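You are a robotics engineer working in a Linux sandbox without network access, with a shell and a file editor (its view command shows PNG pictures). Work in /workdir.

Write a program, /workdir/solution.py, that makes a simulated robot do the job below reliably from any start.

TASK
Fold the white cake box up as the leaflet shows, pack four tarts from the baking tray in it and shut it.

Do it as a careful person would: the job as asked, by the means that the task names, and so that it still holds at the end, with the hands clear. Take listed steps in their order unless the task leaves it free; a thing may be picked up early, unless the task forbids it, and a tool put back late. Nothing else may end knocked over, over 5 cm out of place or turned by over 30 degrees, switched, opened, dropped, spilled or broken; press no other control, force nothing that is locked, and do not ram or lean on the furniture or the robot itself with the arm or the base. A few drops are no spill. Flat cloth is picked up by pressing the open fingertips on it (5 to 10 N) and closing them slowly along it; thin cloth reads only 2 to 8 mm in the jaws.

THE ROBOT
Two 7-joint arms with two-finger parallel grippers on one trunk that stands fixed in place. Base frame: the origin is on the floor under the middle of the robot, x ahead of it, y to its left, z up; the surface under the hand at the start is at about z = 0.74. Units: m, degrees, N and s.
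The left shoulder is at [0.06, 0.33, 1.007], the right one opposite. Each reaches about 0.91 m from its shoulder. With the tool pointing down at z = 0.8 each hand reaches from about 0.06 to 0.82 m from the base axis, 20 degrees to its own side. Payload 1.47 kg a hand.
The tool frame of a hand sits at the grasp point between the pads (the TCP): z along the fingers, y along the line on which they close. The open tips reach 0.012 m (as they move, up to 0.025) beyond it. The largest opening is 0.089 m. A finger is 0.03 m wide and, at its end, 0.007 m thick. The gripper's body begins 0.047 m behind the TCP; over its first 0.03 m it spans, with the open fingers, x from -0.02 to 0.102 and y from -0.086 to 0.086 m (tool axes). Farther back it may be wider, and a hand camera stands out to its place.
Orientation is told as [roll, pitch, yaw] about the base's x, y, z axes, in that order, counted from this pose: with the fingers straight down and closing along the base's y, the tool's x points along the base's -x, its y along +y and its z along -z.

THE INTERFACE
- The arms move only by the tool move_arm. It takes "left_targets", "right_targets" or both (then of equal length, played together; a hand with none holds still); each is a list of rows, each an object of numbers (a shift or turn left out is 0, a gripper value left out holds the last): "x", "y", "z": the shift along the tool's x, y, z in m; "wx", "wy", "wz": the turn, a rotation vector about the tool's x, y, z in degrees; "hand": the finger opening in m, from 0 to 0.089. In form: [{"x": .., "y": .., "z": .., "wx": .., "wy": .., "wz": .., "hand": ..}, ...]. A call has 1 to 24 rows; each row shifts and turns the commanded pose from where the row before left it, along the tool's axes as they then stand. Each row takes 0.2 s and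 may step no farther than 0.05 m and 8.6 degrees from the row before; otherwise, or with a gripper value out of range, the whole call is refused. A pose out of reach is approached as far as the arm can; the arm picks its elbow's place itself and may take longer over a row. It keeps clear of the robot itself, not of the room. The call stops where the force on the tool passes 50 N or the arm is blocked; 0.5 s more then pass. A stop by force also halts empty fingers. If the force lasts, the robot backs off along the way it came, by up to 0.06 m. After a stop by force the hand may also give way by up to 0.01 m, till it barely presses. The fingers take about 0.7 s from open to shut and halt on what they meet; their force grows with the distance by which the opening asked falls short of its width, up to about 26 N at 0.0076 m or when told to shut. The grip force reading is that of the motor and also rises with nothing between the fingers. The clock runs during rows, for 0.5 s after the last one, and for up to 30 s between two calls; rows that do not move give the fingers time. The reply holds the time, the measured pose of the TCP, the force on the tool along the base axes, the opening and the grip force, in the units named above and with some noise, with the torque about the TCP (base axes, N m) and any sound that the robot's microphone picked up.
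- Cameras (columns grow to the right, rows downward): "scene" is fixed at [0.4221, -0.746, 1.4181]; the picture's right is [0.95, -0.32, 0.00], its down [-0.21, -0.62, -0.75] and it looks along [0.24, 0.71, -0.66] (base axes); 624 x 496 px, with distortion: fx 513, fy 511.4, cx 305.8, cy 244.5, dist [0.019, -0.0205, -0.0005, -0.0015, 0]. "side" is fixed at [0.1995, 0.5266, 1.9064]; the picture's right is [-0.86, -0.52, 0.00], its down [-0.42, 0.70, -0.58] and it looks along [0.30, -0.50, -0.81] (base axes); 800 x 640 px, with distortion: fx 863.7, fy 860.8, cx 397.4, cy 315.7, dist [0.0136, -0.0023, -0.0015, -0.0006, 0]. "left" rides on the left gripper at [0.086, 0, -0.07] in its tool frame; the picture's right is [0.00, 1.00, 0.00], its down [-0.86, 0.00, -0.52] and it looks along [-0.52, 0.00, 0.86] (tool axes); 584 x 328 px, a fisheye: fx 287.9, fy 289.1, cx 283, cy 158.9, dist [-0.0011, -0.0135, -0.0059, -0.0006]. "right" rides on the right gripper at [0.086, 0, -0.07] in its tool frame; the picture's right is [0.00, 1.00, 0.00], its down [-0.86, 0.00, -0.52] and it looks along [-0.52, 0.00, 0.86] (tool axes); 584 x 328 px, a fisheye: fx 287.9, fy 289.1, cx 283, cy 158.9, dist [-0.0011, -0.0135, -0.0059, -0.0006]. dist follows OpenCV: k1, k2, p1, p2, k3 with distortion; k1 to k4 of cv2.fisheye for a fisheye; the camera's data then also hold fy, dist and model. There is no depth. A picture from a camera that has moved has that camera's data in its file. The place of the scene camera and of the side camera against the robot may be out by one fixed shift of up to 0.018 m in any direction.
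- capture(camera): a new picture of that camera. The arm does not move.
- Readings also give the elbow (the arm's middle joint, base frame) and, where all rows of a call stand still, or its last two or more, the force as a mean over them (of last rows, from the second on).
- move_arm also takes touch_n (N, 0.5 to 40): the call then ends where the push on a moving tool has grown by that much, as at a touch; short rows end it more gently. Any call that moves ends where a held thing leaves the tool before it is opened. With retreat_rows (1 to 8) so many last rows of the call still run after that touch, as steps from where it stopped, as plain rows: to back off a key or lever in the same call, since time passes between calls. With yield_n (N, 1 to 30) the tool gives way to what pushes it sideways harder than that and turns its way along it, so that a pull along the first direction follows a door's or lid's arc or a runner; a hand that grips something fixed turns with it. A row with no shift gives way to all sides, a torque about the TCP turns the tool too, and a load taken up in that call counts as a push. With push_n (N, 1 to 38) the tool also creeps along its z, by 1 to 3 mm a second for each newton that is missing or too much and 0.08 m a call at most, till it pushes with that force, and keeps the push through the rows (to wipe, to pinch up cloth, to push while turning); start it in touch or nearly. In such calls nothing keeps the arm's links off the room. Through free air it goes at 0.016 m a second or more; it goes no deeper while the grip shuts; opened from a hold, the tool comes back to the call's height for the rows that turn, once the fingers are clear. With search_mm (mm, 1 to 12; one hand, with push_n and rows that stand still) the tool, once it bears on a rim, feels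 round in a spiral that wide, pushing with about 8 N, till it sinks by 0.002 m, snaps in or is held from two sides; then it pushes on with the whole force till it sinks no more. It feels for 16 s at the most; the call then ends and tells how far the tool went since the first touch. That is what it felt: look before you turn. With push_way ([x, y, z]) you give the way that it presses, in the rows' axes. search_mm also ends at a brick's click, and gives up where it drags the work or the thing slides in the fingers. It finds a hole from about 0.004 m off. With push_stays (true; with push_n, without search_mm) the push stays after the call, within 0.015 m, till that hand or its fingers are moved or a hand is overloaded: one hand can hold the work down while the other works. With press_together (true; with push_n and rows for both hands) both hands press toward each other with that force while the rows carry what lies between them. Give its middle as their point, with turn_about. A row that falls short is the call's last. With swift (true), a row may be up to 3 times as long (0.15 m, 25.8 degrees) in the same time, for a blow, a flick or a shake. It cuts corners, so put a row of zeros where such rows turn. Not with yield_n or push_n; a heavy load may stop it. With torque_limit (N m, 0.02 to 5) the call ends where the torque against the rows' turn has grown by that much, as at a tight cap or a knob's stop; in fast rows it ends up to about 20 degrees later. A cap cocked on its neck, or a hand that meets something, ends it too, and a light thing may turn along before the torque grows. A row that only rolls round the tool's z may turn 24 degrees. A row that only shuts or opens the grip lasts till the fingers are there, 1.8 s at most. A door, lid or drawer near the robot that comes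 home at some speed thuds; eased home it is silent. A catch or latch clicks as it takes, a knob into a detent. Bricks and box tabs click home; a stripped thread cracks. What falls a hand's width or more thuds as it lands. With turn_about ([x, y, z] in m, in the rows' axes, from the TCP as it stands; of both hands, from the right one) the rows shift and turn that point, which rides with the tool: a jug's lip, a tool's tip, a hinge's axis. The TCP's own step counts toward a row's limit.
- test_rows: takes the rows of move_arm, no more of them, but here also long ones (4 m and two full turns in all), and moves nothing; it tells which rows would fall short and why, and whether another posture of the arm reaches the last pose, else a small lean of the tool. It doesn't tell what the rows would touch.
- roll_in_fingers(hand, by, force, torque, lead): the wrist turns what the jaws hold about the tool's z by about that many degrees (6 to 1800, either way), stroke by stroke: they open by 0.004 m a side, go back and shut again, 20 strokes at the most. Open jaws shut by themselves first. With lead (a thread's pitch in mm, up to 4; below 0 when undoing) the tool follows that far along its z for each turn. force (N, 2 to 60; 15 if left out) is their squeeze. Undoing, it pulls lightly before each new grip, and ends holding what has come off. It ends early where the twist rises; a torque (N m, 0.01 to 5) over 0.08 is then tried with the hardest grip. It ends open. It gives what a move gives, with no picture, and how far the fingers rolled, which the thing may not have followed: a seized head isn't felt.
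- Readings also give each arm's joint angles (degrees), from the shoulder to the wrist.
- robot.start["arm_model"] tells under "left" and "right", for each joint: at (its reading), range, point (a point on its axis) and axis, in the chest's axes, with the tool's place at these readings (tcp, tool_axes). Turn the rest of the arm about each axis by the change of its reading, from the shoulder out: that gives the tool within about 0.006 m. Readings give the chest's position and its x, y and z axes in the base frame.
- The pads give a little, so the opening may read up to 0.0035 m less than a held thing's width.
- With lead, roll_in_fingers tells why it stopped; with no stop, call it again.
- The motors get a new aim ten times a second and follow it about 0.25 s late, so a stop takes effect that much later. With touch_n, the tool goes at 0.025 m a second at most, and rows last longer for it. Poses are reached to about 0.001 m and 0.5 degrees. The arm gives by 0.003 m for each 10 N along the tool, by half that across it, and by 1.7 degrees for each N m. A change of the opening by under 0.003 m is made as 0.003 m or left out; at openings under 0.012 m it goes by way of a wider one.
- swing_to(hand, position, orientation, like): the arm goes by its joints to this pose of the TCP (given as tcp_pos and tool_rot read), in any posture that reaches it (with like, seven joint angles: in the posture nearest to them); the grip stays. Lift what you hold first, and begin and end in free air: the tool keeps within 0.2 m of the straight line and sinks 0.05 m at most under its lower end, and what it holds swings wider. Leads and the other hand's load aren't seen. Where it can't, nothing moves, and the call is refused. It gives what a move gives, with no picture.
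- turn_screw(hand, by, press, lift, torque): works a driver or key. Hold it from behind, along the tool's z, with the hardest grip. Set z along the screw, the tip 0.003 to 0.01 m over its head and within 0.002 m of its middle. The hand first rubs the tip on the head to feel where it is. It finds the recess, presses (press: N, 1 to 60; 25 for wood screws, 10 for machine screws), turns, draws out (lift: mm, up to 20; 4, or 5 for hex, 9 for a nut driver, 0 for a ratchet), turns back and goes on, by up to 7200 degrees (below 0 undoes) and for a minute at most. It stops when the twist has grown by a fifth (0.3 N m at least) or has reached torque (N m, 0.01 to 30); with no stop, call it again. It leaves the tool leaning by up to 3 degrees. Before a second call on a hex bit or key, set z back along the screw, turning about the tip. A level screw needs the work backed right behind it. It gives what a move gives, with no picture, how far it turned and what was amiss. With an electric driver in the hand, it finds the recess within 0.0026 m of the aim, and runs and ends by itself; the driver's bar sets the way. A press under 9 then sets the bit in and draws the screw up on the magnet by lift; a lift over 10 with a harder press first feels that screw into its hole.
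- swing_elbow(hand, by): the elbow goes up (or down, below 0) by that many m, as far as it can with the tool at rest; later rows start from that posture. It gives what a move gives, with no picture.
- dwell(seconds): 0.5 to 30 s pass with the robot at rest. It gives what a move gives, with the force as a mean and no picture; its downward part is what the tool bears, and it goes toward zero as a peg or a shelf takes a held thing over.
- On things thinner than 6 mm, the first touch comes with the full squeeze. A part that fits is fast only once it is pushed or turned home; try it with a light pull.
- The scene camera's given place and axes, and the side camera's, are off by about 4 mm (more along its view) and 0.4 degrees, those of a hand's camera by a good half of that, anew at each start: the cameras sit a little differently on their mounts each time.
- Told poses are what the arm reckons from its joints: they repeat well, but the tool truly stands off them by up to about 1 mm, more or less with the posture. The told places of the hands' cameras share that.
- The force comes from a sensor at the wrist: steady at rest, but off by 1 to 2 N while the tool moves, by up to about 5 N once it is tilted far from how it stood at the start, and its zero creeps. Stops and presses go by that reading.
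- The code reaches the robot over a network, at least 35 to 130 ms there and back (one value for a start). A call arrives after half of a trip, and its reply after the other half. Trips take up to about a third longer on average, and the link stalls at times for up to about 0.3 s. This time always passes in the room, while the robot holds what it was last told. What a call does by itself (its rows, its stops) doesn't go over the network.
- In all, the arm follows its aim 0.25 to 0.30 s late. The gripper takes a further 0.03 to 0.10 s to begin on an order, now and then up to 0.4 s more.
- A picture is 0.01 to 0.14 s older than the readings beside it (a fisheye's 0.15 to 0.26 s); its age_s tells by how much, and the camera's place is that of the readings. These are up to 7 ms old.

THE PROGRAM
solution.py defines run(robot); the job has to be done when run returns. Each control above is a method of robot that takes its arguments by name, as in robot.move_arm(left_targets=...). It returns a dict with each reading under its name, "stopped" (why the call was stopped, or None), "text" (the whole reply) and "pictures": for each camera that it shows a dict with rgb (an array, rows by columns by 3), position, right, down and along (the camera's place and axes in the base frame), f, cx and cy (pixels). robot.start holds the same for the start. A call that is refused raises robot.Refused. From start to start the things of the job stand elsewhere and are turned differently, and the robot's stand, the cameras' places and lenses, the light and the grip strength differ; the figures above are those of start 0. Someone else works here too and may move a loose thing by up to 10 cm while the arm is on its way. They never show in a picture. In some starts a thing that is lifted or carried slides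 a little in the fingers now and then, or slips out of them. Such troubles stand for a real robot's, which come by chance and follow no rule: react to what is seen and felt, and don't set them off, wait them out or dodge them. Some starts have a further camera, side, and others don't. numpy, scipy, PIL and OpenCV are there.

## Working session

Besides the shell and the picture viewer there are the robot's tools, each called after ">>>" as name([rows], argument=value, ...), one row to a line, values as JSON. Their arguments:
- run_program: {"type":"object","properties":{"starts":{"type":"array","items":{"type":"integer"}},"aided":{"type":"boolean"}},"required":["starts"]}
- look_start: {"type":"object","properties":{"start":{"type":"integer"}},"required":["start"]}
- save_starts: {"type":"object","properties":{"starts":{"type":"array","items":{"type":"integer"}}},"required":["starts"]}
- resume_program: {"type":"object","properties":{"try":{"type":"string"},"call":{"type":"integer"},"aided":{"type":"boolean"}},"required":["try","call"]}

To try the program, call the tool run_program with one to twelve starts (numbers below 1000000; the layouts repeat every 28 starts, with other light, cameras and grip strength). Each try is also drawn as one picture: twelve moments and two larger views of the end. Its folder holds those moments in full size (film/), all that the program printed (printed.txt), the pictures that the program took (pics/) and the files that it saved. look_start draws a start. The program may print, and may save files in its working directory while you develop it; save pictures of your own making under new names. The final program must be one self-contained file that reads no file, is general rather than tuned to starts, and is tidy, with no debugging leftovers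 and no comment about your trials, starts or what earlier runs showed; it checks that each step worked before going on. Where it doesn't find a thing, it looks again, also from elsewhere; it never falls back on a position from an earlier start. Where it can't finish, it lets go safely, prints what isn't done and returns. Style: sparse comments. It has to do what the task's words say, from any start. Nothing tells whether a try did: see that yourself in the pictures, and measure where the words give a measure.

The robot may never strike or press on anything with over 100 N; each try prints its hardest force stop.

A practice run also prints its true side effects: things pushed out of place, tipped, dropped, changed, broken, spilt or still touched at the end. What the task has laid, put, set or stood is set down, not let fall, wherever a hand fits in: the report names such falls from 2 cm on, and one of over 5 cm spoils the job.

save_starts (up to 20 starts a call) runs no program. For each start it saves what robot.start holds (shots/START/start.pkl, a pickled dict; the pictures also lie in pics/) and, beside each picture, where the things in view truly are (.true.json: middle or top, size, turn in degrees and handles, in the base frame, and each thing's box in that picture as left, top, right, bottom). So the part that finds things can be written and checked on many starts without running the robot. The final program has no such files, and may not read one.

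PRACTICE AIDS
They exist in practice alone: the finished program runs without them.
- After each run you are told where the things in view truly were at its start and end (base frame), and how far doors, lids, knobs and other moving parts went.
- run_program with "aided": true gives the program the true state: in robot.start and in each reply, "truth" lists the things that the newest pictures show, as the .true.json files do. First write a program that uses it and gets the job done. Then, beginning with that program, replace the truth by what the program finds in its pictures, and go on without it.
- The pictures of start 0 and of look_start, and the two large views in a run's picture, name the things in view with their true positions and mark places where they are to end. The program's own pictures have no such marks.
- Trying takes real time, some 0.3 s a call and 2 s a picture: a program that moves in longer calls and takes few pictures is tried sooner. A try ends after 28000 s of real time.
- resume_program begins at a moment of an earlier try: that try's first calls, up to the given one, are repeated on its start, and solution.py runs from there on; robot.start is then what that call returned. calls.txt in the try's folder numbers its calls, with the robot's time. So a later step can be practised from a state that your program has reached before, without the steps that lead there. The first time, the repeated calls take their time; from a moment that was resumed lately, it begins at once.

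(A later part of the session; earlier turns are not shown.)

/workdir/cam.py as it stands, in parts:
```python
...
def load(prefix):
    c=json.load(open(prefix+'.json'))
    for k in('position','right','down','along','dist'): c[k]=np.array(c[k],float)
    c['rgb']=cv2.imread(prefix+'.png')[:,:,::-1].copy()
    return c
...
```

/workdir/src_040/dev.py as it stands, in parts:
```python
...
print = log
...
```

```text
truly, parts that move: white cake box right side turns from 90 (shut) to 0 (open) degrees: 0 at the start, 0 to 137.4 on the way, 89 at the end; white cake box right back ear turns from 90 (shut) to 0 (open) degrees: 0 at the start, -6 to 171.1 on the way, 89.3 at the end; white cake box right front ear turns from 90 (shut) to 0 (open) degrees: -0 at the start, -6 to 145.8 on the way, 89.5 at the end; white cake box right lid wing turns from 90 (shut) to 0 (open) degrees: 0 at the start, 0 to 172 on the way, 91.7 at the end; white cake box back wall turns from 90 (shut) to 0 (open) degrees: -0 at the start, -2 to 90.6 on the way, 87.1 at the end; white cake box front wall turns from 90 (shut) to 0 (open) degrees: -0 at the start, -0 to 90.6 on the way, 89.3 at the end; white cake box inner wall turns from 90 (shut) to 0 (open) degrees: 0 at the start, 0 to 107.9 on the way, 90.4 at the end; white cake box wall top turns from 90 (shut) to 0 (open) degrees: -0 at the start, -0 to 98.3 on the way, 88.6 at the end

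start 36: the program ran to its end; ended at 656 s after 409 calls; force stops 0; side effects: none; picture: runs/041_start36/film.png
truly, at the start (base frame, m): white cake box middle [0.599, -0.191, 0.738], turned 173.0 degrees; tart middle [0.658, 0.114, 0.753], turned -130.0 degrees; white cake box inside top [0.599, -0.193, 0.739], turned 173.0 degrees; tart middle [0.569, 0.099, 0.753], turned -50.0 degrees; tart middle [0.643, 0.203, 0.753], turned -170.0 degrees; tart middle [0.554, 0.188, 0.753], turned -90.0 degrees; white cake box right side middle [0.497, -0.178, 0.738], turned to 0.0 degrees (shut 90.0, open 0.0); white cake box right front ear middle [0.511, -0.069, 0.738], turned to -0.0 degrees (shut 90.0, open 0.0); white cake box front wall middle [0.613, -0.084, 0.738], turned to -0.0 degrees (shut 90.0, open 0.0); white cake box right back ear middle [0.483, -0.285, 0.738], turned to 0.0 degrees (shut 90.0, open 0.0); white cake box wall top middle [0.616, -0.059, 0.738], turned to -0.0 degrees (shut 90.0, open 0.0); white cake box inner wall middle [0.619, -0.035, 0.738], turned to 0.0 degrees (shut 90.0, open 0.0); white cake box back wall middle [0.585, -0.299, 0.738], turned to -0.0 degrees (shut 90.0, open 0.0); baking tray middle [0.606, 0.151, 0.74], turned -170.0 degrees; white cake box left side middle [0.701, -0.205, 0.738], turned to 0.0 degrees (shut 90.0, open 0.0); white cake box left front ear middle [0.715, -0.095, 0.738], turned to -0.0 degrees (shut 90.0, open 0.0)
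truly, at the end (base frame, m): white cake box middle [0.454, -0.102, 0.738], turned 180.0 degrees; tart middle [0.421, -0.136, 0.752], turned -51.0 degrees; white cake box inside top [0.454, -0.103, 0.739], turned 180.0 degrees; tart middle [0.488, -0.136, 0.752], turned -90.0 degrees; tart middle [0.422, -0.071, 0.752], turned -133.0 degrees; tart middle [0.487, -0.07, 0.752], turned -170.0 degrees; white cake box wall top middle [0.455, -0.018, 0.781], turned to 80.8 degrees (shut 90.0, open 0.0); white cake box lid middle [0.454, -0.109, 0.781], turned to 92.8 degrees (shut 90.0, open 0.0); white cake box lid flap middle [0.455, -0.026, 0.764], turned to 86.6 degrees (shut 90.0, open 0.0); white cake box back wall middle [0.454, -0.189, 0.759], turned to 87.1 degrees (shut 90.0, open 0.0); white cake box inner wall middle [0.455, -0.022, 0.761], turned to 98.1 degrees (shut 90.0, open 0.0); white cake box front wall middle [0.455, -0.015, 0.759], turned to 89.4 degrees (shut 90.0, open 0.0); white cake box left back ear middle [0.511, -0.185, 0.759], turned to 89.5 degrees (shut 90.0, open 0.0); white cake box right back ear middle [0.396, -0.185, 0.759], turned to 89.5 degrees (shut 90.0, open 0.0); white cake box left front ear middle [0.51, -0.019, 0.76], turned to 89.5 degrees (shut 90.0, open 0.0); white cake box right front ear middle [0.4, -0.018, 0.76], turned to 89.5 degrees (shut 90.0, open 0.0)
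truly, parts that move: white cake box right side turns from 90 (shut) to 0 (open) degrees: 0 at the start, 0 to 137.3 on the way, 88.7 at the end; white cake box right front ear turns from 90 (shut) to 0 (open) degrees: -0 at the start, -5.6 to 144.8 on the way, 89.5 at the end; white cake box front wall turns from 90 (shut) to 0 (open) degrees: -0 at the start, -0 to 90.6 on the way, 89.4 at the end; white cake box right back ear turns from 90 (shut) to 0 (open) degrees: 0 at the start, -5.6 to 170.1 on the way, 89.5 at the end; white cake box wall top turns from 90 (shut) to 0 (open) degrees: -0 at the start, -0.1 to 88.2 on the way, 80.8 at the end; white cake box inner wall turns from 90 (shut) to 0 (open) degrees: 0 at the start, 0 to 109 on the way, 98.1 at the end; white cake box back wall turns from 90 (shut) to 0 (open) degrees: -0 at the start, -2 to 90.6 on the way, 87.1 at the end; white cake box left side turns from 90 (shut) to 0 (open) degrees: 0 at the start, 0 to 134.7 on the way, 88.7 at the end

start 39: the program ran to its end; ended at 54 s after 45 calls; force stops 0; side effects: none; picture: runs/041_start39/film.png
truly, at the start (base frame, m): white cake box middle [0.691, 0.198, 0.735], turned 10.0 degrees; tart middle [0.64, -0.077, 0.75], turned -113.0 degrees; white cake box inside top [0.691, 0.2, 0.736], turned 10.0 degrees; tart middle [0.708, -0.185, 0.75], turned -153.0 degrees; tart middle [0.728, -0.097, 0.75], turned 167.0 degrees; tart middle [0.62, -0.165, 0.75], turned -73.0 degrees; leaflet middle [0.437, 0.236, 0.866], turned 90.0 degrees; baking tray middle [0.674, -0.131, 0.737], turned 167.0 degrees; white cake box left back ear middle [0.57, 0.286, 0.735], turned to 0.0 degrees (shut 90.0, open 0.0); white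 cake box left side middle [0.59, 0.18, 0.735], turned to 0.0 degrees (shut 90.0, open 0.0); yellow napkin middle [0.621, -0.423, 0.749], its own corners [[0.731, -0.48, 0.737], [0.704, -0.39, 0.734], [0.575, -0.321, 0.736], [0.583, -0.477, 0.738]], 33% lying open; white cake box left front ear middle [0.61, 0.071, 0.735], turned to -0.0 degrees (shut 90.0, open 0.0); white cake box left lid wing middle [0.56, 0.392, 0.735], turned to 0.0 degrees (shut 90.0, open 0.0); white cake box back wall middle [0.671, 0.305, 0.735], turned to -0.0 degrees (shut 90.0, open 0.0)
truly, at the end (base frame, m): white cake box middle [0.691, 0.198, 0.735], turned 10.0 degrees; tart middle [0.64, -0.077, 0.75], turned -113.0 degrees; white cake box inside top [0.691, 0.2, 0.736], turned 10.0 degrees; tart middle [0.708, -0.185, 0.75], turned -153.0 degrees; tart middle [0.728, -0.097, 0.75], turned 167.0 degrees; tart middle [0.62, -0.165, 0.75], turned -73.0 degrees; leaflet middle [0.436, 0.235, 0.866], turned 90.0 degrees; white cake box left front ear middle [0.61, 0.071, 0.735], turned to -0.0 degrees (shut 90.0, open 0.0); white cake box wall top middle [0.715, 0.068, 0.735], turned to -0.0 degrees (shut 90.0, open 0.0); white cake box front wall middle [0.711, 0.092, 0.735], turned to -0.0 degrees (shut 90.0, open 0.0); white cake box inner wall middle [0.72, 0.043, 0.735], turned to 0.0 degrees (shut 90.0, open 0.0); white cake box left side middle [0.59, 0.18, 0.735], turned to 0.0 degrees (shut 90.0, open 0.0); baking tray middle [0.674, -0.131, 0.737], turned 167.0 degrees; white cake box right front ear middle [0.812, 0.109, 0.735], turned to -0.0 degrees (shut 90.0, open 0.0); white cake box left back ear middle [0.57, 0.286, 0.735], turned to 0.0 degrees (shut 90.0, open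 0.0); white cake box right side middle [0.793, 0.217, 0.735], turned to 0.0 degrees (shut 90.0, open 0.0)
truly, parts that move: white cake box left back ear turns from 90 (shut) to 0 (open) degrees: 0 at the start, 0 to 0 on the way, 0 at the end; white cake box left side turns from 90 (shut) to 0 (open) degrees: 0 at the start, 0 to 0 on the way, 0 at the end; white cake box left front ear turns from 90 (shut) to 0 (open) degrees: -0 at the start, -0 to -0 on the way, -0 at the end; white cake box left lid wing turns from 90 (shut) to 0 (open) degrees: 0 at the start, 0 to 0 on the way, 0 at the end; white cake box back wall turns from 90 (shut) to 0 (open) degrees: -0 at the start, -0 to -0 on the way, -0 at the end; white cake box front wall turns from 90 (shut) to 0 (open) degrees: -0 at the start, -0 to -0 on the way, -0 at the end; white cake box wall top turns from 90 (shut) to 0 (open) degrees: -0 at the start, -0 to -0 on the way, -0 at the end; white cake box inner wall turns from 90 (shut) to 0 (open) degrees: 0 at the start, 0 to 0 on the way, 0 at the end

start 40: the program ran to its end; ended at 414 s after 241 calls; force stops 0; side effects: none; picture: runs/041_start40/film.png
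truly, at the start (base frame, m): white cake box middle [0.661, -0.148, 0.736], turned 175.0 degrees; tart middle [0.721, 0.157, 0.752], turned 75.0 degrees; white cake box inside top [0.661, -0.15, 0.738], turned 175.0 degrees; tart middle [0.639, 0.254, 0.752], turned 35.0 degrees; tart middle [0.728, 0.247, 0.752], turned 115.0 degrees; tart middle [0.632, 0.164, 0.752], turned -5.0 degrees; white cake box right side middle [0.558, -0.139, 0.736], turned to 0.0 degrees (shut 90.0, open 0.0); white cake box right front ear middle [0.568, -0.029, 0.736], turned to -0.0 degrees (shut 90.0, open 0.0); white cake box right back ear middle [0.549, -0.246, 0.736], turned to 0.0 degrees (shut 90.0, open 0.0); white cake box front wall middle [0.67, -0.04, 0.736], turned to -0.0 degrees (shut 90.0, open 0.0); white cake box back wall middle [0.652, -0.256, 0.736], turned to -0.0 degrees (shut 90.0, open 0.0); white cake box wall top middle [0.672, -0.015, 0.736], turned to -0.0 degrees (shut 90.0, open 0.0); white cake box right lid wing middle [0.549, -0.353, 0.736], turned to 0.0 degrees (shut 90.0, open 0.0); white cake box inner wall middle [0.674, 0.009, 0.736], turned to 0.0 degrees (shut 90.0, open 0.0); white cake box lid middle [0.643, -0.358, 0.736], turned to 0.0 degrees (shut 90.0, open 0.0); white cake box left side middle [0.764, -0.157, 0.736], turned to 0.0 degrees (shut 90.0, open 0.0)
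truly, at the end (base frame, m): white cake box middle [0.522, 0.097, 0.742], turned 179.0 degrees; tart middle [0.721, 0.157, 0.752], turned 75.0 degrees; white cake box inside top [0.522, 0.095, 0.744], turned 179.0 degrees; tart middle [0.639, 0.254, 0.752], turned 35.0 degrees; tart middle [0.728, 0.247, 0.752], turned 115.0 degrees; tart middle [0.639, 0.165, 0.752], turned -9.0 degrees; white cake box right back ear middle [0.457, 0.012, 0.765], turned to 87.5 degrees (shut 90.0, open 0.0); white cake box inner wall middle [0.521, 0.19, 0.794], turned to 62.3 degrees (shut 90.0, open 0.0); white cake box left back ear middle [0.585, 0.003, 0.767], turned to 68.6 degrees (shut 90.0, open 0.0); white cake box back wall middle [0.521, -0.011, 0.739], turned to 0.9 degrees (shut 90.0, open 0.0); white cake box wall top middle [0.522, 0.209, 0.782], turned to 42.1 degrees (shut 90.0, open 0.0); white cake box right front ear middle [0.461, 0.186, 0.771], turned to 77.6 degrees (shut 90.0, open 0.0); white cake box lid middle [0.52, -0.114, 0.739], turned to 0.9 degrees (shut 90.0, open 0.0); white cake box right side middle [0.434, 0.097, 0.761], turned to 75.8 degrees (shut 90.0, open 0.0); white cake box front wall middle [0.522, 0.197, 0.762], turned to 50.5 degrees (shut 90.0, open 0.0); white cake box left front ear middle [0.583, 0.184, 0.774], turned to 78.3 degrees (shut 90.0, open 0.0)
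truly, parts that move: white cake box right side turns from 90 (shut) to 0 (open) degrees: 0 at the start, 0 to 137.1 on the way, 75.8 at the end; white cake box right front ear turns from 90 (shut) to 0 (open) degrees: -0 at the start, -5.2 to 145.7 on the way, 77.6 at the end; white cake box right back ear turns from 90 (shut) to 0 (open) degrees: 0 at the start, -5.2 to 169.9 on the way, 87.5 at the end; white cake box front wall turns from 90 (shut) to 0 (open) degrees: -0 at the start, -0 to 90.6 on the way, 50.5 at the end; white cake box back wall turns from 90 (shut) to 0 (open) degrees: -0 at the start, -2.6 to 1.4 on the way, 0.9 at the end; white cake box wall top turns from 90 (shut) to 0 (open) degrees: -0 at the start, -0.1 to 82.4 on the way, 42.1 at the end; white cake box right lid wing turns from 90 (shut) to 0 (open) degrees: 0 at the start, 0 to 0.3 on the way, 0.3 at the end; white cake box inner wall turns from 90 (shut) to 0 (open) degrees: 0 at the start, 0 to 111.1 on the way, 62.3 at the end

start 41: the program ran to its end; ended at 637 s after 409 calls; force stops 0; side effects: none; picture: runs/041_start41/film.png
truly, at the start (base frame, m): white cake box middle [0.634, -0.183, 0.741], turned -164.0 degrees; tart middle [0.56, 0.194, 0.756], turned 49.0 degrees; white cake box inside top [0.634, -0.185, 0.743], turned -164.0 degrees; tart middle [0.649, 0.208, 0.756], turned 129.0 degrees; tart middle [0.663, 0.119, 0.756], turned 89.0 degrees; tart middle [0.574, 0.105, 0.756], turned 9.0 degrees; white cake box right front ear middle [0.504, -0.106, 0.741], turned to -0.0 degrees (shut 90.0, open 0.0); white cake box right side middle [0.535, -0.212, 0.741], turned to 0.0 degrees (shut 90.0, open 0.0); white cake box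 front wall middle [0.604, -0.079, 0.741], turned to -0.0 degrees (shut 90.0, open 0.0); white cake box wall top middle [0.597, -0.055, 0.741], turned to -0.0 degrees (shut 90.0, open 0.0); white cake box inner wall middle [0.59, -0.032, 0.741], turned to 0.0 degrees (shut 90.0, open 0.0); white cake box right back ear middle [0.565, -0.315, 0.741], turned to 0.0 degrees (shut 90.0, open 0.0); baking tray middle [0.611, 0.157, 0.744], turned 9.0 degrees; white cake box back wall middle [0.664, -0.287, 0.741], turned to -0.0 degrees (shut 90.0, open 0.0); white cake box left front ear middle [0.702, -0.049, 0.741], turned to -0.0 degrees (shut 90.0, open 0.0); white cake box left side middle [0.733, -0.155, 0.741], turned to 0.0 degrees (shut 90.0, open 0.0)
truly, at the end (base frame, m): white cake box middle [0.455, -0.101, 0.741], turned 179.0 degrees; tart middle [0.422, -0.138, 0.755], turned 8.0 degrees; white cake box inside top [0.455, -0.103, 0.743], turned 179.0 degrees; tart middle [0.487, -0.139, 0.755], turned 46.0 degrees; tart middle [0.423, -0.07, 0.755], turned 88.0 degrees; tart middle [0.488, -0.07, 0.755], turned 127.0 degrees; white cake box wall top middle [0.456, -0.017, 0.785], turned to 81.6 degrees (shut 90.0, open 0.0); white cake box lid middle [0.455, -0.108, 0.784], turned to 93.0 degrees (shut 90.0, open 0.0); white cake box lid flap middle [0.456, -0.026, 0.767], turned to 86.5 degrees (shut 90.0, open 0.0); white cake box back wall middle [0.454, -0.189, 0.763], turned to 87.1 degrees (shut 90.0, open 0.0); white cake box inner wall middle [0.456, -0.021, 0.764], turned to 97.3 degrees (shut 90.0, open 0.0); white cake box front wall middle [0.456, -0.014, 0.763], turned to 89.4 degrees (shut 90.0, open 0.0); white cake box left back ear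 middle [0.512, -0.185, 0.763], turned to 89.4 degrees (shut 90.0, open 0.0); white cake box right back ear middle [0.397, -0.184, 0.763], turned to 89.4 degrees (shut 90.0, open 0.0); white cake box right front ear middle [0.401, -0.017, 0.763], turned to 89.5 degrees (shut 90.0, open 0.0); white cake box left front ear middle [0.511, -0.018, 0.763], turned to 89.5 degrees (shut 90.0, open 0.0)
truly, parts that move: white cake box right front ear turns from 90 (shut) to 0 (open) degrees: -0 at the start, -7.5 to 146.1 on the way, 89.5 at the end; white cake box right side turns from 90 (shut) to 0 (open) degrees: 0 at the start, 0 to 138.1 on the way, 88.8 at the end; white cake box front wall turns from 90 (shut) to 0 (open) degrees: -0 at the start, -0 to 90.6 on the way, 89.4 at the end; white cake box wall top turns from 90 (shut) to 0 (open) degrees: -0 at the start, -0 to 87 on the way, 81.6 at the end; white cake box inner wall turns from 90 (shut) to 0 (open) degrees: 0 at the start, 0 to 109.1 on the way, 97.3 at the end; white cake box right back ear turns from 90 (shut) to 0 (open) degrees: 0 at the start, -7.5 to 169.9 on the way, 89.4 at the end; white cake box back wall turns from 90 (shut) to 0 (open) degrees: -0 at the start, -2 to 90.6 on the way, 87.1 at the end; white cake box left front ear turns from 90 (shut) to 0 (open) degrees: -0 at the start, -0.6 to 146.5 on the way, 89.5 at the end

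start 42: the program ran to its end; ended at 659 s after 409 calls; force stops 0; side effects: none; picture: runs/041_start42/film.png
truly, at the start (base frame, m): white cake box middle [0.576, -0.234, 0.75], turned 161.0 degrees; tart middle [0.739, 0.122, 0.765], turned 52.0 degrees; white cake box inside top [0.575, -0.236, 0.751], turned 161.0 degrees; tart middle [0.655, 0.088, 0.765], turned 12.0 degrees; tart middle [0.704, 0.205, 0.765], turned -28.0 degrees; tart middle [0.621, 0.171, 0.765], turned -68.0 degrees; white cake box right side middle [0.478, -0.201, 0.75], turned to 0.0 degrees (shut 90.0, open 0.0); white cake box right front ear middle [0.514, -0.096, 0.75], turned to -0.0 degrees (shut 90.0, open 0.0); white cake box right back ear middle [0.443, -0.302, 0.75], turned to 0.0 degrees (shut 90.0, open 0.0); white cake box front wall middle [0.611, -0.131, 0.75], turned to -0.0 degrees (shut 90.0, open 0.0); white cake box wall top middle [0.619, -0.108, 0.75], turned to -0.0 degrees (shut 90.0, open 0.0); white cake box back wall middle [0.54, -0.336, 0.75], turned to -0.0 degrees (shut 90.0, open 0.0); white cake box inner wall middle [0.627, -0.085, 0.75], turned to 0.0 degrees (shut 90.0, open 0.0); white cake box right lid wing middle [0.418, -0.406, 0.75], turned to 0.0 degrees (shut 90.0, open 0.0); white cake box left side middle [0.673, -0.267, 0.75], turned to 0.0 degrees (shut 90.0, open 0.0); white cake box left front ear middle [0.709, -0.163, 0.75], turned to -0.0 degrees (shut 90.0, open 0.0)
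truly, at the end (base frame, m): white cake box middle [0.456, -0.104, 0.75], turned -180.0 degrees; tart middle [0.422, -0.139, 0.764], turned -67.0 degrees; white cake box inside top [0.456, -0.106, 0.751], turned -180.0 degrees; tart middle [0.489, -0.14, 0.764], turned 13.0 degrees; tart middle [0.424, -0.072, 0.764], turned -29.0 degrees; tart middle [0.488, -0.073, 0.764], turned 113.0 degrees; white cake box wall top middle [0.455, -0.02, 0.793], turned to 88.4 degrees (shut 90.0, open 0.0); white cake box lid middle [0.456, -0.111, 0.793], turned to 93.1 degrees (shut 90.0, open 0.0); white cake box lid flap middle [0.455, -0.029, 0.775], turned to 86.3 degrees (shut 90.0, open 0.0); white cake box back wall middle [0.456, -0.192, 0.772], turned to 87.1 degrees (shut 90.0, open 0.0); white cake box front wall middle [0.455, -0.017, 0.772], turned to 89.3 degrees (shut 90.0, open 0.0); white cake box inner wall middle [0.455, -0.024, 0.772], turned to 90.7 degrees (shut 90.0, open 0.0); white cake box left back ear middle [0.513, -0.187, 0.772], turned to 89.3 degrees (shut 90.0, open 0.0); white cake box right back ear middle [0.399, -0.188, 0.772], turned to 89.3 degrees (shut 90.0, open 0.0); white cake box right front ear middle [0.401, -0.021, 0.772], turned to 89.5 degrees (shut 90.0, open 0.0); white cake box left front ear middle [0.51, -0.02, 0.772], turned to 89.5 degrees (shut 90.0, open 0.0)
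truly, parts that move: white cake box right side turns from 90 (shut) to 0 (open) degrees: 0 at the start, 0 to 137.1 on the way, 89.1 at the end; white cake box right front ear turns from 90 (shut) to 0 (open) degrees: -0 at the start, -5.1 to 146.2 on the way, 89.5 at the end; white cake box right back ear turns from 90 (shut) to 0 (open) degrees: 0 at the start, -5.1 to 171.9 on the way, 89.3 at the end; white cake box front wall turns from 90 (shut) to 0 (open) degrees: -0 at the start, -0 to 90.6 on the way, 89.3 at the end; white cake box wall top turns from 90 (shut) to 0 (open) degrees: -0 at the start, -0.1 to 99.1 on the way, 88.4 at the end; white cake box back wall turns from 90 (shut) to 0 (open) degrees: -0 at the start, -2.1 to 90.6 on the way, 87.1 at the end; white cake box inner wall turns from 90 (shut) to 0 (open) degrees: 0 at the start, 0 to 108.6 on the way, 90.7 at the end; white cake box right lid wing turns from 90 (shut) to 0 (open) degrees: 0 at the start, 0 to 172 on the way, 91.4 at the end

start 43: the program ran to its end; ended at 660 s after 424 calls; force stops 0; side effects: none; picture: runs/041_start43/film.png
truly, at the start (base frame, m): white cake box middle [0.653, -0.244, 0.743], turned -170.0 degrees; tart middle [0.699, 0.235, 0.758], turned -138.0 degrees; white cake box inside top [0.653, -0.246, 0.744], turned -170.0 degrees; tart middle [0.76, 0.168, 0.758], turned -98.0 degrees; tart middle [0.633, 0.174, 0.758], turned -58.0 degrees; tart middle [0.693, 0.107, 0.758], turned -18.0 degrees; baking tray middle [0.696, 0.171, 0.745], turned -138.0 degrees; yellow napkin middle [0.727, 0.429, 0.757], its own corners [[0.617, 0.488, 0.745], [0.643, 0.397, 0.742], [0.771, 0.327, 0.744], [0.765, 0.483, 0.746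]], 33% lying open; white cake box right front ear middle [0.531, -0.154, 0.743], turned to -0.0 degrees (shut 90.0, open 0.0); white cake box right side middle [0.551, -0.263, 0.743], turned to 0.0 degrees (shut 90.0, open 0.0); white cake box front wall middle [0.633, -0.137, 0.743], turned to -0.0 degrees (shut 90.0, open 0.0); white cake box wall top middle [0.628, -0.113, 0.743], turned to -0.0 degrees (shut 90.0, open 0.0); white cake box inner wall middle [0.624, -0.089, 0.743], turned to 0.0 degrees (shut 90.0, open 0.0); white cake box right back ear middle [0.571, -0.368, 0.743], turned to 0.0 degrees (shut 90.0, open 0.0); white cake box back wall middle [0.672, -0.35, 0.743], turned to -0.0 degrees (shut 90.0, open 0.0)
truly, at the end (base frame, m): white cake box middle [0.456, -0.103, 0.743], turned 180.0 degrees; tart middle [0.423, -0.14, 0.757], turned -58.0 degrees; white cake box inside top [0.456, -0.105, 0.744], turned 180.0 degrees; tart middle [0.49, -0.139, 0.757], turned -18.0 degrees; tart middle [0.423, -0.072, 0.757], turned -137.0 degrees; tart middle [0.489, -0.072, 0.757], turned -37.0 degrees; white cake box wall top middle [0.456, -0.02, 0.786], turned to 89.3 degrees (shut 90.0, open 0.0); white cake box lid middle [0.456, -0.111, 0.786], turned to 93.0 degrees (shut 90.0, open 0.0); white cake box lid flap middle [0.456, -0.028, 0.768], turned to 86.4 degrees (shut 90.0, open 0.0); white cake box back wall middle [0.456, -0.191, 0.764], turned to 87.1 degrees (shut 90.0, open 0.0); white cake box front wall middle [0.456, -0.017, 0.764], turned to 89.3 degrees (shut 90.0, open 0.0); white cake box inner wall middle [0.456, -0.024, 0.765], turned to 89.7 degrees (shut 90.0, open 0.0); white cake box right back ear middle [0.398, -0.187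, 0.764], turned to 89.3 degrees (shut 90.0, open 0.0); white cake box right front ear middle [0.402, -0.02, 0.765], turned to 89.5 degrees (shut 90.0, open 0.0); white cake box left front ear middle [0.511, -0.02, 0.765], turned to 89.5 degrees (shut 90.0, open 0.0); white cake box left back ear middle [0.513, -0.187, 0.764], turned to 89.3 degrees (shut 90.0, open 0.0)
truly, parts that move: white cake box right front ear turns from 90 (shut) to 0 (open) degrees: -0 at the start, -4.8 to 144.8 on the way, 89.5 at the end; white cake box right side turns from 90 (shut) to 0 (open) degrees: 0 at the start, 0 to 137 on the way, 89.1 at the end; white cake box front wall turns from 90 (shut) to 0 (open) degrees: -0 at the start, -0 to 90.6 on the way, 89.3 at the end; white cake box wall top turns from 90 (shut) to 0 (open) degrees: -0 at the start, -0 to 98.1 on the way, 89.3 at the end; white cake box inner wall turns from 90 (shut) to 0 (open) degrees: 0 at the start, 0 to 108.7 on the way, 89.7 at the end; white cake box right back ear turns from 90 (shut) to 0 (open) degrees: 0 at the start, -4.8 to 170.8 on the way, 89.3 at the end; white cake box back wall turns from 90 (shut) to 0 (open) degrees: -0 at the start, -1.9 to 90.6 on the way, 87.1 at the end; white cake box left front ear turns from 90 (shut) to 0 (open) degrees: -0 at the start, -0.8 to 146.4 on the way, 89.5 at the end

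start 48: the program ran to its end; ended at 660 s after 428 calls; force stops 0; side effects: none; picture: runs/041_start48/film.png
truly, at the start (base frame, m): white cake box middle [0.631, -0.171, 0.736], turned -163.0 degrees; tart middle [0.64, 0.098, 0.751], turned -17.0 degrees; white cake box inside top [0.632, -0.172, 0.738], turned -163.0 degrees; tart middle [0.726, 0.071, 0.751], turned 63.0 degrees; tart middle [0.753, 0.157, 0.751], turned 103.0 degrees; tart middle [0.667, 0.184, 0.751], turned 23.0 degrees; white cake box right side middle [0.533, -0.201, 0.736], turned to 0.0 degrees (shut 90.0, open 0.0); white cake box right front ear middle [0.501, -0.095, 0.736], turned to -0.0 degrees (shut 90.0, open 0.0); white cake box right back ear middle [0.564, -0.303, 0.736], turned to 0.0 degrees (shut 90.0, open 0.0); white cake box front wall middle [0.6, -0.067, 0.736], turned to -0.0 degrees (shut 90.0, open 0.0); white cake box wall top middle [0.592, -0.043, 0.736], turned to -0.0 degrees (shut 90.0, open 0.0); white cake box inner wall middle [0.585, -0.02, 0.736], turned to 0.0 degrees (shut 90.0, open 0.0); white cake box back wall middle [0.663, -0.274, 0.736], turned to -0.0 degrees (shut 90.0, open 0.0); white cake box right lid wing middle [0.604, -0.403, 0.736], turned to 0.0 degrees (shut 90.0, open 0.0); white cake box left side middle [0.73, -0.14, 0.736], turned to 0.0 degrees (shut 90.0, open 0.0); white cake box left front ear middle [0.698, -0.035, 0.736], turned to -0.0 degrees (shut 90.0, open 0.0)
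truly, at the end (base frame, m): white cake box middle [0.455, -0.102, 0.736], turned 180.0 degrees; tart middle [0.423, -0.137, 0.75], turned -18.0 degrees; white cake box inside top [0.455, -0.104, 0.738], turned 180.0 degrees; tart middle [0.488, -0.138, 0.75], turned 21.0 degrees; tart middle [0.423, -0.071, 0.75], turned 61.0 degrees; tart middle [0.488, -0.072, 0.75], turned 167.0 degrees; white cake box wall top middle [0.456, -0.018, 0.779], turned to 88.9 degrees (shut 90.0, open 0.0); white cake box lid middle [0.455, -0.109, 0.779], turned to 93.0 degrees (shut 90.0, open 0.0); white cake box lid flap middle [0.456, -0.027, 0.762], turned to 86.4 degrees (shut 90.0, open 0.0); white cake box front wall middle [0.456, -0.015, 0.758], turned to 89.3 degrees (shut 90.0, open 0.0); white cake box back wall middle [0.454, -0.19, 0.758], turned to 87.1 degrees (shut 90.0, open 0.0); white cake box inner wall middle [0.456, -0.022, 0.758], turned to 90.2 degrees (shut 90.0, open 0.0); white cake box left front ear middle [0.51, -0.019, 0.758], turned to 89.5 degrees (shut 90.0, open 0.0); white cake box right back ear middle [0.397, -0.185, 0.758], turned to 89.3 degrees (shut 90.0, open 0.0); white cake box left back ear middle [0.512, -0.186, 0.758], turned to 89.3 degrees (shut 90.0, open 0.0); white cake box right lid wing middle [0.378, -0.106, 0.762], turned to 90.4 degrees (shut 90.0, open 0.0)
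truly, parts that move: white cake box right side turns from 90 (shut) to 0 (open) degrees: 0 at the start, 0 to 136.8 on the way, 89 at the end; white cake box right front ear turns from 90 (shut) to 0 (open) degrees: -0 at the start, -4.8 to 146.7 on the way, 89.5 at the end; white cake box right back ear turns from 90 (shut) to 0 (open) degrees: 0 at the start, -4.8 to 170.5 on the way, 89.3 at the end; white cake box front wall turns from 90 (shut) to 0 (open) degrees: -0 at the start, -0 to 90.6 on the way, 89.3 at the end; white cake box wall top turns from 90 (shut) to 0 (open) degrees: -0 at the start, -0.1 to 98.9 on the way, 88.9 at the end; white cake box inner wall turns from 90 (shut) to 0 (open) degrees: 0 at the start, 0 to 108.3 on the way, 90.2 at the end; white cake box back wall turns from 90 (shut) to 0 (open) degrees: -0 at the start, -1.8 to 90.6 on the way, 87.1 at the end; white cake box right lid wing turns from 90 (shut) to 0 (open) degrees: 0 at the start, 0 to 172 on the way, 90.4 at the end

start 50: the program ran to its end; ended at 647 s after 419 calls; force stops 0; side effects: none; picture: runs/041_start50/film.png
truly, at the start (base frame, m): white cake box middle [0.609, -0.195, 0.737], turned -176.0 degrees; tart middle [0.564, 0.132, 0.753], turned -54.0 degrees; white cake box inside top [0.609, -0.197, 0.739], turned -176.0 degrees; tart middle [0.69, 0.111, 0.753], turned 66.0 degrees; tart middle [0.637, 0.185, 0.753], turned -14.0 degrees; tart middle [0.616, 0.059, 0.753], turned 26.0 degrees; white cake box right side middle [0.506, -0.203, 0.737], turned to 0.0 degrees (shut 90.0, open 0.0); white cake box right front ear middle [0.497, -0.093, 0.737], turned to -0.0 degrees (shut 90.0, open 0.0); white cake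 box right back ear middle [0.514, -0.311, 0.737], turned to 0.0 degrees (shut 90.0, open 0.0); white cake box front wall middle [0.6, -0.087, 0.737], turned to -0.0 degrees (shut 90.0, open 0.0); white cake box back wall middle [0.617, -0.303, 0.737], turned to -0.0 degrees (shut 90.0, open 0.0); white cake box wall top middle [0.598, -0.063, 0.737], turned to -0.0 degrees (shut 90.0, open 0.0); white cake box right lid wing middle [0.532, -0.416, 0.737], turned to 0.0 degrees (shut 90.0, open 0.0); white cake box inner wall middle [0.596, -0.038, 0.737], turned to 0.0 degrees (shut 90.0, open 0.0); white cake box lid middle [0.625, -0.406, 0.737], turned to 0.0 degrees (shut 90.0, open 0.0); baking tray middle [0.627, 0.122, 0.74], turned -54.0 degrees
truly, at the end (base frame, m): white cake box middle [0.456, -0.103, 0.737], turned 180.0 degrees; tart middle [0.424, -0.14, 0.752], turned -56.0 degrees; white cake box inside top [0.456, -0.105, 0.739], turned 180.0 degrees; tart middle [0.489, -0.14, 0.752], turned 24.0 degrees; tart middle [0.424, -0.072, 0.752], turned -14.0 degrees; tart middle [0.488, -0.072, 0.752], turned 67.0 degrees; white cake box wall top middle [0.456, -0.02, 0.781], turned to 82.3 degrees (shut 90.0, open 0.0); white cake box lid middle [0.456, -0.111, 0.78], turned to 93.0 degrees (shut 90.0, open 0.0); white cake box lid flap middle [0.456, -0.028, 0.763], turned to 86.5 degrees (shut 90.0, open 0.0); white cake box back wall middle [0.456, -0.191, 0.759], turned to 87.1 degrees (shut 90.0, open 0.0); white cake box inner wall middle [0.456, -0.024, 0.76], turned to 96.7 degrees (shut 90.0, open 0.0); white cake box front wall middle [0.456, -0.017, 0.759], turned to 89.4 degrees (shut 90.0, open 0.0); white cake box right back ear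 middle [0.398, -0.187, 0.759], turned to 89.4 degrees (shut 90.0, open 0.0); white cake box left back ear middle [0.513, -0.187, 0.759], turned to 89.4 degrees (shut 90.0, open 0.0); white cake box left front ear middle [0.511, -0.02, 0.759], turned to 89.5 degrees (shut 90.0, open 0.0); white cake box right lid wing middle [0.379, -0.107, 0.764], turned to 91.4 degrees (shut 90.0, open 0.0)
truly, parts that move: white cake box right side turns from 90 (shut) to 0 (open) degrees: 0 at the start, 0 to 137.5 on the way, 88.8 at the end; white cake box right front ear turns from 90 (shut) to 0 (open) degrees: -0 at the start, -6.4 to 146.9 on the way, 89.5 at the end; white cake box right back ear turns from 90 (shut) to 0 (open) degrees: 0 at the start, -6.4 to 171.1 on the way, 89.4 at the end; white cake box front wall turns from 90 (shut) to 0 (open) degrees: -0 at the start, -0 to 90.6 on the way, 89.4 at the end; white cake box back wall turns from 90 (shut) to 0 (open) degrees: -0 at the start, -2.1 to 90.6 on the way, 87.1 at the end; white cake box wall top turns from 90 (shut) to 0 (open) degrees: -0 at the start, -0 to 86.8 on the way, 82.3 at the end; white cake box right lid wing turns from 90 (shut) to 0 (open) degrees: 0 at the start, 0 to 172 on the way, 91.4 at the end; white cake box inner wall turns from 90 (shut) to 0 (open) degrees: 0 at the start, 0 to 109 on the way, 96.7 at the end

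start 51: the program ran to its end; ended at 692 s after 428 calls; force stops 0; side effects: none; picture: runs/041_start51/film.png
truly, at the start (base frame, m): white cake box middle [0.624, -0.262, 0.747], turned 170.0 degrees; tart middle [0.582, 0.162, 0.762], turned -99.0 degrees; white cake box inside top [0.623, -0.263, 0.748], turned 170.0 degrees; tart middle [0.584, 0.072, 0.762], turned -59.0 degrees; tart middle [0.674, 0.074, 0.762], turned -139.0 degrees; tart middle [0.672, 0.164, 0.762], turned -179.0 degrees; baking tray middle [0.628, 0.118, 0.749], turned -179.0 degrees; yellow napkin middle [0.618, 0.376, 0.761], its own corners [[0.502, 0.42, 0.75], [0.538, 0.333, 0.746], [0.675, 0.28, 0.748], [0.649, 0.434, 0.75]], 33% lying open; white cake box right side middle [0.522, -0.243, 0.747], turned to 0.0 degrees (shut 90.0, open 0.0); white cake box right front ear middle [0.542, -0.135, 0.747], turned to -0.0 degrees (shut 90.0, open 0.0); white cake box right back ear middle [0.503, -0.349, 0.747], turned to 0.0 degrees (shut 90.0, open 0.0); white cake box front wall middle [0.643, -0.155, 0.747], turned to -0.0 degrees (shut 90.0, open 0.0); white cake box wall top middle [0.647, -0.13, 0.747], turned to -0.0 degrees (shut 90.0, open 0.0); white cake box inner wall middle [0.651, -0.106, 0.747], turned to 0.0 degrees (shut 90.0, open 0.0); white cake box back wall middle [0.604, -0.368, 0.747], turned to -0.0 degrees (shut 90.0, open 0.0); white cake box right lid wing middle [0.494, -0.456, 0.747], turned to 0.0 degrees (shut 90.0, open 0.0)
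truly, at the end (base frame, m): white cake box middle [0.457, -0.103, 0.747], turned 180.0 degrees; tart middle [0.425, -0.139, 0.761], turned -58.0 degrees; white cake box inside top [0.457, -0.105, 0.748], turned 180.0 degrees; tart middle [0.492, -0.138, 0.761], turned -99.0 degrees; tart middle [0.424, -0.074, 0.761], turned -137.0 degrees; tart middle [0.49, -0.074, 0.761], turned -180.0 degrees; white cake box wall top middle [0.458, -0.02, 0.79], turned to 87.5 degrees (shut 90.0, open 0.0); white cake box lid middle [0.457, -0.111, 0.79], turned to 92.9 degrees (shut 90.0, open 0.0); white cake box lid flap middle [0.458, -0.028, 0.773], turned to 86.5 degrees (shut 90.0, open 0.0); white cake box back wall middle [0.457, -0.191, 0.769], turned to 87.0 degrees (shut 90.0, open 0.0); white cake box front wall middle [0.458, -0.017, 0.769], turned to 89.3 degrees (shut 90.0, open 0.0); white cake box inner wall middle [0.458, -0.024, 0.769], turned to 91.6 degrees (shut 90.0, open 0.0); white cake box right back ear middle [0.399, -0.187, 0.769], turned to 89.3 degrees (shut 90.0, open 0.0); white cake box left back ear middle [0.514, -0.187, 0.769], turned to 89.3 degrees (shut 90.0, open 0.0); white cake box left front ear middle [0.512, -0.02, 0.769], turned to 89.5 degrees (shut 90.0, open 0.0); white cake box right front ear middle [0.403, -0.02, 0.769], turned to 89.5 degrees (shut 90.0, open 0.0)
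truly, parts that move: white cake box right side turns from 90 (shut) to 0 (open) degrees: 0 at the start, 0 to 137.7 on the way, 89 at the end; white cake box right front ear turns from 90 (shut) to 0 (open) degrees: -0 at the start, -6.6 to 144.8 on the way, 89.5 at the end; white cake box right back ear turns from 90 (shut) to 0 (open) degrees: 0 at the start, -6.6 to 170.3 on the way, 89.3 at the end; white cake box front wall turns from 90 (shut) to 0 (open) degrees: -0 at the start, -0 to 90.6 on the way, 89.3 at the end; white cake box wall top turns from 90 (shut) to 0 (open) degrees: -0 at the start, -0 to 98.3 on the way, 87.5 at the end; white cake box inner wall turns from 90 (shut) to 0 (open) degrees: 0 at the start, 0 to 108.4 on the way, 91.6 at the end; white cake box back wall turns from 90 (shut) to 0 (open) degrees: -0 at the start, -2 to 90.6 on the way, 87 at the end; white cake box right lid wing turns from 90 (shut) to 0 (open) degrees: 0 at the start, 0 to 172 on the way, 91.8 at the end
```

```bash
cd /workdir && ./L 041 'Trouble|DONE|Error'
```

```text
#### 041_start28 03:04:31 calls 435
DONE 697s
#### 041_start34 03:04:31 calls 472
Trouble with "shut the lid": the lid does not lie shut.
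DONE 724s
#### 041_start35 03:04:31 calls 411
DONE 659s
#### 041_start36 03:04:31 calls 409
DONE 656s
#### 041_start39 03:04:31 calls 45
Trouble with "lay the blank ready": a place is out of reach.
Trouble with letting go: a place is out of reach.
Trouble with "lay the blank ready": a place is out of reach.
Trouble with letting go: a place is out of reach.
Trouble with "lay the blank ready": a place is out of reach.
Trouble with letting go: a place is out of reach.
Trouble with "lay the blank ready": a place is out of reach.
Trouble with letting go: a place is out of reach.
NOT DONE lay the blank ready
#### 041_start40 03:04:31 calls 241
Trouble with "roll the front wall over and lock it": the box is not to be seen.
Trouble with "roll the front wall over and lock it": the box has moved.
Trouble with "roll the front wall over and lock it": a place is out of reach.
Trouble with "roll the front wall over and lock it": a place is out of reach.
NOT DONE roll the front wall over and lock it
#### 041_start41 03:04:31 calls 409
DONE 637s
#### 041_start42 03:04:31 calls 409
DONE 659s
#### 041_start43 03:04:31 calls 424
Trouble with "shut the lid": the lid does not lie shut.
DONE 660s
#### 041_start48 03:04:31 calls 428
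DONE 660s
#### 041_start50 03:04:31 calls 419
DONE 647s
#### 041_start51 03:04:31 calls 428
DONE 692s
```

>>> save_starts(starts=[29,30,31,32,33,37,38,39,44,45,46,47,49,52,53,54,55,67,95,123])

```text
shots/29: start.pkl, pics/000_scene.true.json, pics/000_right.true.json, pics/000_left.true.json, pics/000_side.true.json
shots/30: start.pkl, pics/000_scene.true.json, pics/000_right.true.json, pics/000_left.true.json, pics/000_side.true.json
shots/31: start.pkl, pics/000_scene.true.json, pics/000_right.true.json, pics/000_left.true.json, pics/000_side.true.json
shots/32: start.pkl, pics/000_scene.true.json, pics/000_right.true.json, pics/000_left.true.json, pics/000_side.true.json
shots/33: start.pkl, pics/000_scene.true.json, pics/000_right.true.json, pics/000_left.true.json, pics/000_side.true.json
shots/37: start.pkl, pics/000_scene.true.json, pics/000_right.true.json, pics/000_left.true.json, pics/000_side.true.json
shots/38: start.pkl, pics/000_scene.true.json, pics/000_right.true.json, pics/000_left.true.json, pics/000_side.true.json
shots/39: start.pkl, pics/000_scene.true.json, pics/000_right.true.json, pics/000_left.true.json, pics/000_side.true.json
shots/44: start.pkl, pics/000_scene.true.json, pics/000_right.true.json, pics/000_left.true.json, pics/000_side.true.json
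shots/45: start.pkl, pics/000_scene.true.json, pics/000_right.true.json, pics/000_left.true.json, pics/000_side.true.json
shots/46: start.pkl, pics/000_scene.true.json, pics/000_right.true.json, pics/000_left.true.json, pics/000_side.true.json
shots/47: start.pkl, pics/000_scene.true.json, pics/000_right.true.json, pics/000_left.true.json, pics/000_side.true.json
shots/49: start.pkl, pics/000_scene.true.json, pics/000_right.true.json, pics/000_left.true.json, pics/000_side.true.json
shots/52: start.pkl, pics/000_scene.true.json, pics/000_right.true.json, pics/000_left.true.json, pics/000_side.true.json
shots/53: start.pkl, pics/000_scene.true.json, pics/000_right.true.json, pics/000_left.true.json, pics/000_side.true.json
shots/54: start.pkl, pics/000_scene.true.json, pics/000_right.true.json, pics/000_left.true.json, pics/000_side.true.json
shots/55: start.pkl, pics/000_scene.true.json, pics/000_right.true.json, pics/000_left.true.json, pics/000_side.true.json
shots/67: start.pkl, pics/000_scene.true.json, pics/000_right.true.json, pics/000_left.true.json, pics/000_side.true.json
shots/95: start.pkl, pics/000_scene.true.json, pics/000_right.true.json, pics/000_left.true.json, pics/000_side.true.json
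shots/123: start.pkl, pics/000_scene.true.json, pics/000_right.true.json, pics/000_left.true.json, pics/000_side.true.json
```

```bash
cd /workdir && cat truth.py; cat > lay.py <<'EOF'
import glob,json,os,sys
for s in sorted(int(x) for x in os.listdir('shots')):
    if s<int(sys.argv[1]): continue
    T={}
    for f in glob.glob(f'shots/{s}/pics/*.true.json'):
        for t in json.load(open(f)): T[t['name']]=t
    b=T.get('white cake box'); tr=T.get('baking tray')
    c=lambda t:'(%.0f,%.0f)'%(t['centre'][0]*1000,t['centre'][1]*1000) if t else None
    print(s,s%28,c(b),b and b['yaw'],'tray',c(tr),*[n.split()[-1][:5]+c(t) for n,t in T.items() if 'box' not in n and n not in('tart','baking tray') and 'centre' in t])
EOF
python3 lay.py 0
```

```text
import json,glob
def things(s):
    out=[]
    for c in ['scene','side','left','right']:
        try: d=json.load(open(f'shots/{s}/pics/000_{c}.true.json'))
        except Exception: continue
        for t in d['things']:
            t={k:v for k,v in t.items() if k!='box'}
            if t not in out: out.append(t)
    return outTraceback (most recent call last):
  File "/workdir/lay.py", line 6, in <module>
    for t in json.load(open(f)): T[t['name']]=t
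                                   ~^^^^^^^^
TypeError: string indices must be integers, not 'str'
```

```bash
cd /workdir && sed -i "s/json.load(open(f)):/json.load(open(f))['things']:/" lay.py; python3 lay.py 0 | sort -k2,2n -k1,1n | cut -c1-130
```

```text
0 0 (651,-235) 91.0 tray (637,171)
1 1 (605,-146) -170.0 tray (572,174) napki(626,460)
29 1 (605,-146) -170.0 tray (572,174)
2 2 (611,-182) -172.0 tray (607,194) napki(622,457)
30 2 (611,-182) -172.0 tray (607,194) napki(622,457)
3 3 (623,-69) -179.0 tray (609,281)
31 3 (623,-69) -179.0 tray None
4 4 (671,-179) -173.0 tray (649,162) napki(636,434)
32 4 (671,-179) -173.0 tray (649,162) napki(636,434)
5 5 (655,-297) -173.0 tray (698,81) napki(715,337)
33 5 (655,-297) -173.0 tray (698,81) napki(715,337)
6 6 (596,-144) 143.0 tray None
7 7 (649,-133) -179.0 tray (617,201) napki(620,479)
8 8 (599,-191) 173.0 tray None
9 9 (714,-209) 159.0 tray (662,179)
37 9 (714,-209) 159.0 tray None
10 10 (627,-241) 170.0 tray (557,145) napki(603,403)
38 10 (627,-241) 170.0 tray (557,145) napki(603,403)
11 11 (667,-175) -170.0 tray (684,154)
39 11 (691,198) 10.0 tray (674,-131) leafl(437,236) napki(621,-423)
67 11 (667,-175) -170.0 tray (684,154) napki(737,446)
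95 11 (667,-175) -170.0 tray (684,154)
123 11 (691,198) 10.0 tray (674,-131) leafl(437,236) napki(621,-423)
12 12 (661,-148) 175.0 tray None
13 13 (634,-183) -164.0 tray (611,157)
14 14 (576,-234) 161.0 tray None
15 15 (653,-244) -170.0 tray None
16 16 (618,-151) 163.0 tray None
44 16 (618,-151) 163.0 tray None
17 17 (690,-139) 152.0 tray None
45 17 (690,-139) 152.0 tray (681,204) napki(677,502)
18 18 (619,-133) 146.0 tray None
46 18 (619,-133) 146.0 tray None
19 19 (661,-205) 176.0 tray None
47 19 (661,-205) 176.0 tray (635,213) napki(615,467)
20 20 (631,-171) -163.0 tray (697,127)
21 21 (653,-210) 52.0 tray (652,188)
49 21 (653,-210) 52.0 tray (652,189) napki(662,437)
22 22 (609,-195) -176.0 tray (627,122)
23 23 (624,-262) 170.0 tray (628,118) napki(618,376)
24 24 (680,-206) 163.0 tray (693,125) napki(638,456)
52 24 (680,-206) 163.0 tray (693,125) napki(638,456)
25 25 (640,-181) -172.0 tray None
53 25 (640,-181) -172.0 tray (591,132)
26 26 (613,-100) -173.0 tray (636,233) napki(588,513)
54 26 (613,-100) -173.0 tray (635,234)
27 27 (674,-151) 143.0 tray None
55 27 (674,-151) 143.0 tray None
```

```bash
cd /workdir && python3 - <<'EOF'
import cv2,numpy as np
def row(s):
    ims=[cv2.imread(f'shots/{s}/pics/000_{c}.png') for c in ('scene','side')]
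    return np.hstack([cv2.resize(i,(624,496)) for i in ims])
def row2(s):
    ims=[cv2.imread(f'shots/{s}/pics/000_{c}.png') for c in ('left','right')]
    return np.hstack([cv2.resize(i,(624,350)) for i in ims])
cv2.imwrite('v/m.png',np.vstack([row(39),row2(39),row(67)]))
EOF
./L 041_start39 | head -40; python3 -c "
import json
for s in (39,123,67):
  for c in ('scene','side'):
    print(s,c,json.load(open(f'/workdir/shots/{s}/pics/000_{c}.json'))['position'],[ (t['name'],t.get('centre'),t.get('size')) for t in json.load(open(f'/workdir/shots/{s}/pics/000_{c}.true.json'))['things'] if 'box' not in t['name'] and t['name']!='tart'])
"
```

```text
#### 041_start39 03:08:35 calls 45
== 1 1s find the blank
7   fit q0.98 (694,199,10) err(-2.7,-0.2,-1.4,-0.5)
== 13 17s lay the blank ready
   ! 15 right hand out of reach, approached as far as the arm can: row 23 (row 23: the arm is stretched; short by 0.009 m and 4.0 degrees)
   ! 16 right hand out of reach, approached as far as the arm can: row 1 (row 1: the arm is stretched; short by 0.018 m and 7.0 degrees)
Trouble with "lay the blank ready": a place is out of reach.
16 trouble L(-283,84,259)F(0,0,0) R(-113,-132,152)F(-0,0,-0) box(-3,-0,-0) 
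   ! 19 right hand out of reach, approached as far as the arm can: row 2 (row 2: the arm is stretched; short by 0.006 m and 0.0 degrees)
   ! 20 right hand out of reach, approached as far as the arm can: row 1 (row 1: the arm is stretched; short by 0.005 m and 0.0 degrees)
Trouble with letting go: a place is out of reach.
== 20 32s lay the blank ready
   ! 22 right hand out of reach, approached as far as the arm can: row 1 (row 1: the arm is stretched; short by 0.008 m and 5.0 degrees)
   ! 23 right hand out of reach, approached as far as the arm can: row 1 (row 1: the arm is stretched; short by 0.017 m and 7.0 degrees)
Trouble with "lay the blank ready": a place is out of reach.
23 trouble R(-114,-129,155)F(-0,0,-0) box(-3,-0,-0) 
   ! 26 right hand out of reach, approached as far as the arm can: row 2 (row 2: the arm is stretched; short by 0.005 m and 0.0 degrees)
   ! 27 right hand out of reach, approached as far as the arm can: row 1 (row 1: the arm is stretched; short by 0.01 m and 0.0 degrees)
   ! 28 right hand out of reach, approached as far as the arm can: row 1 (row 1: the arm is stretched; short by 0.019 m and 0.0 degrees)
   ! 29 right hand out of reach, approached as far as the arm can: row 1 (row 1: the arm is stretched; short by 0.009 m and 0.0 degrees)
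Trouble with letting go: a place is out of reach.
== 29 40s lay the blank ready
   ! 31 right hand out of reach, approached as far as the arm can: row 1 (row 1: the arm is stretched; short by 0.007 m and 3.0 degrees)
   ! 32 right hand out of reach, approached as far as the arm can: row 1 (row 1: the arm is stretched; short by 0.017 m and 6.0 degrees)
Trouble with "lay the blank ready": a place is out of reach.
32 trouble R(-116,-128,168)F(0,0,-0) box(-3,-0,-0) 
   ! 36 right hand out of reach, approached as far as the arm can: row 1 (row 1: the arm is stretched; short by 0.017 m and 0.0 degrees)
   ! 37 right hand out of reach, approached as far as the arm can: row 1 (row 1: the arm is stretched; short by 0.012 m and 0.0 degrees)
Trouble with letting go: a place is out of reach.
== 37 47s lay the blank ready
   ! 39 right hand out of reach, approached as far as the arm can: row 1 (row 1: the arm is stretched; short by 0.012 m and 6.0 degrees)
   ! 40 right hand out of reach, approached as far as the arm can: row 1 (row 1: the arm is stretched; short by 0.017 m and 6.0 degrees)
Trouble with "lay the blank ready": a place is out of reach.
40 trouble R(-117,-127,177)F(-0,0,-0) box(-3,-0,-0) 
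   ! 44 right hand out of reach, approached as far as the arm can: row 1 (row 1: the arm is stretched; short by 0.01 m and 0.0 degrees)
   ! 45 right hand out of reach, approached as far as the arm can: row 1 (row 1: the arm is stretched; short by 0.01 m and 0.0 degrees)
Trouble with letting go: a place is out of reach.
NOT DONE lay the blank ready
39 scene [1.1918, 0.7171, 1.377] [('leaflet', [0.437, 0.236, 0.866], [0.42, 0.193, 0.265]), ('baking tray', [0.674, -0.131, 0.737], [0.19, 0.19, 0.008]), ('yellow napkin', [0.621, -0.423, 0.749], None)]
39 side [1.0361, -0.5086, 1.377] [('leaflet', [0.437, 0.236, 0.866], [0.42, 0.193, 0.265]), ('baking tray', [0.674, -0.131, 0.737], [0.19, 0.19, 0.008]), ('yellow napkin', [0.621, -0.423, 0.749], None)]
123 scene [1.1736, 0.584, 1.5018] [('leaflet', [0.437, 0.236, 0.863], [0.42, 0.193, 0.265]), ('yellow napkin', [0.621, -0.423, 0.746], None), ('baking tray', [0.674, -0.131, 0.735], [0.19, 0.19, 0.008])]
123 side [1.3738, -0.5363, 1.7361] [('leaflet', [0.437, 0.236, 0.863], [0.42, 0.193, 0.265]), ('yellow napkin', [0.621, -0.423, 0.746], None), ('baking tray', [0.674, -0.131, 0.735], [0.19, 0.19, 0.008])]
67 scene [0.2076, -0.757, 1.3345] [('baking tray', [0.684, 0.154, 0.748], [0.19, 0.19, 0.008]), ('yellow napkin', [0.737, 0.446, 0.76], None)]
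67 side [-0.1176, -1.2677, 1.7828] [('baking tray', [0.684, 0.154, 0.748], [0.19, 0.19, 0.008]), ('yellow napkin', [0.737, 0.446, 0.76], None)]
```

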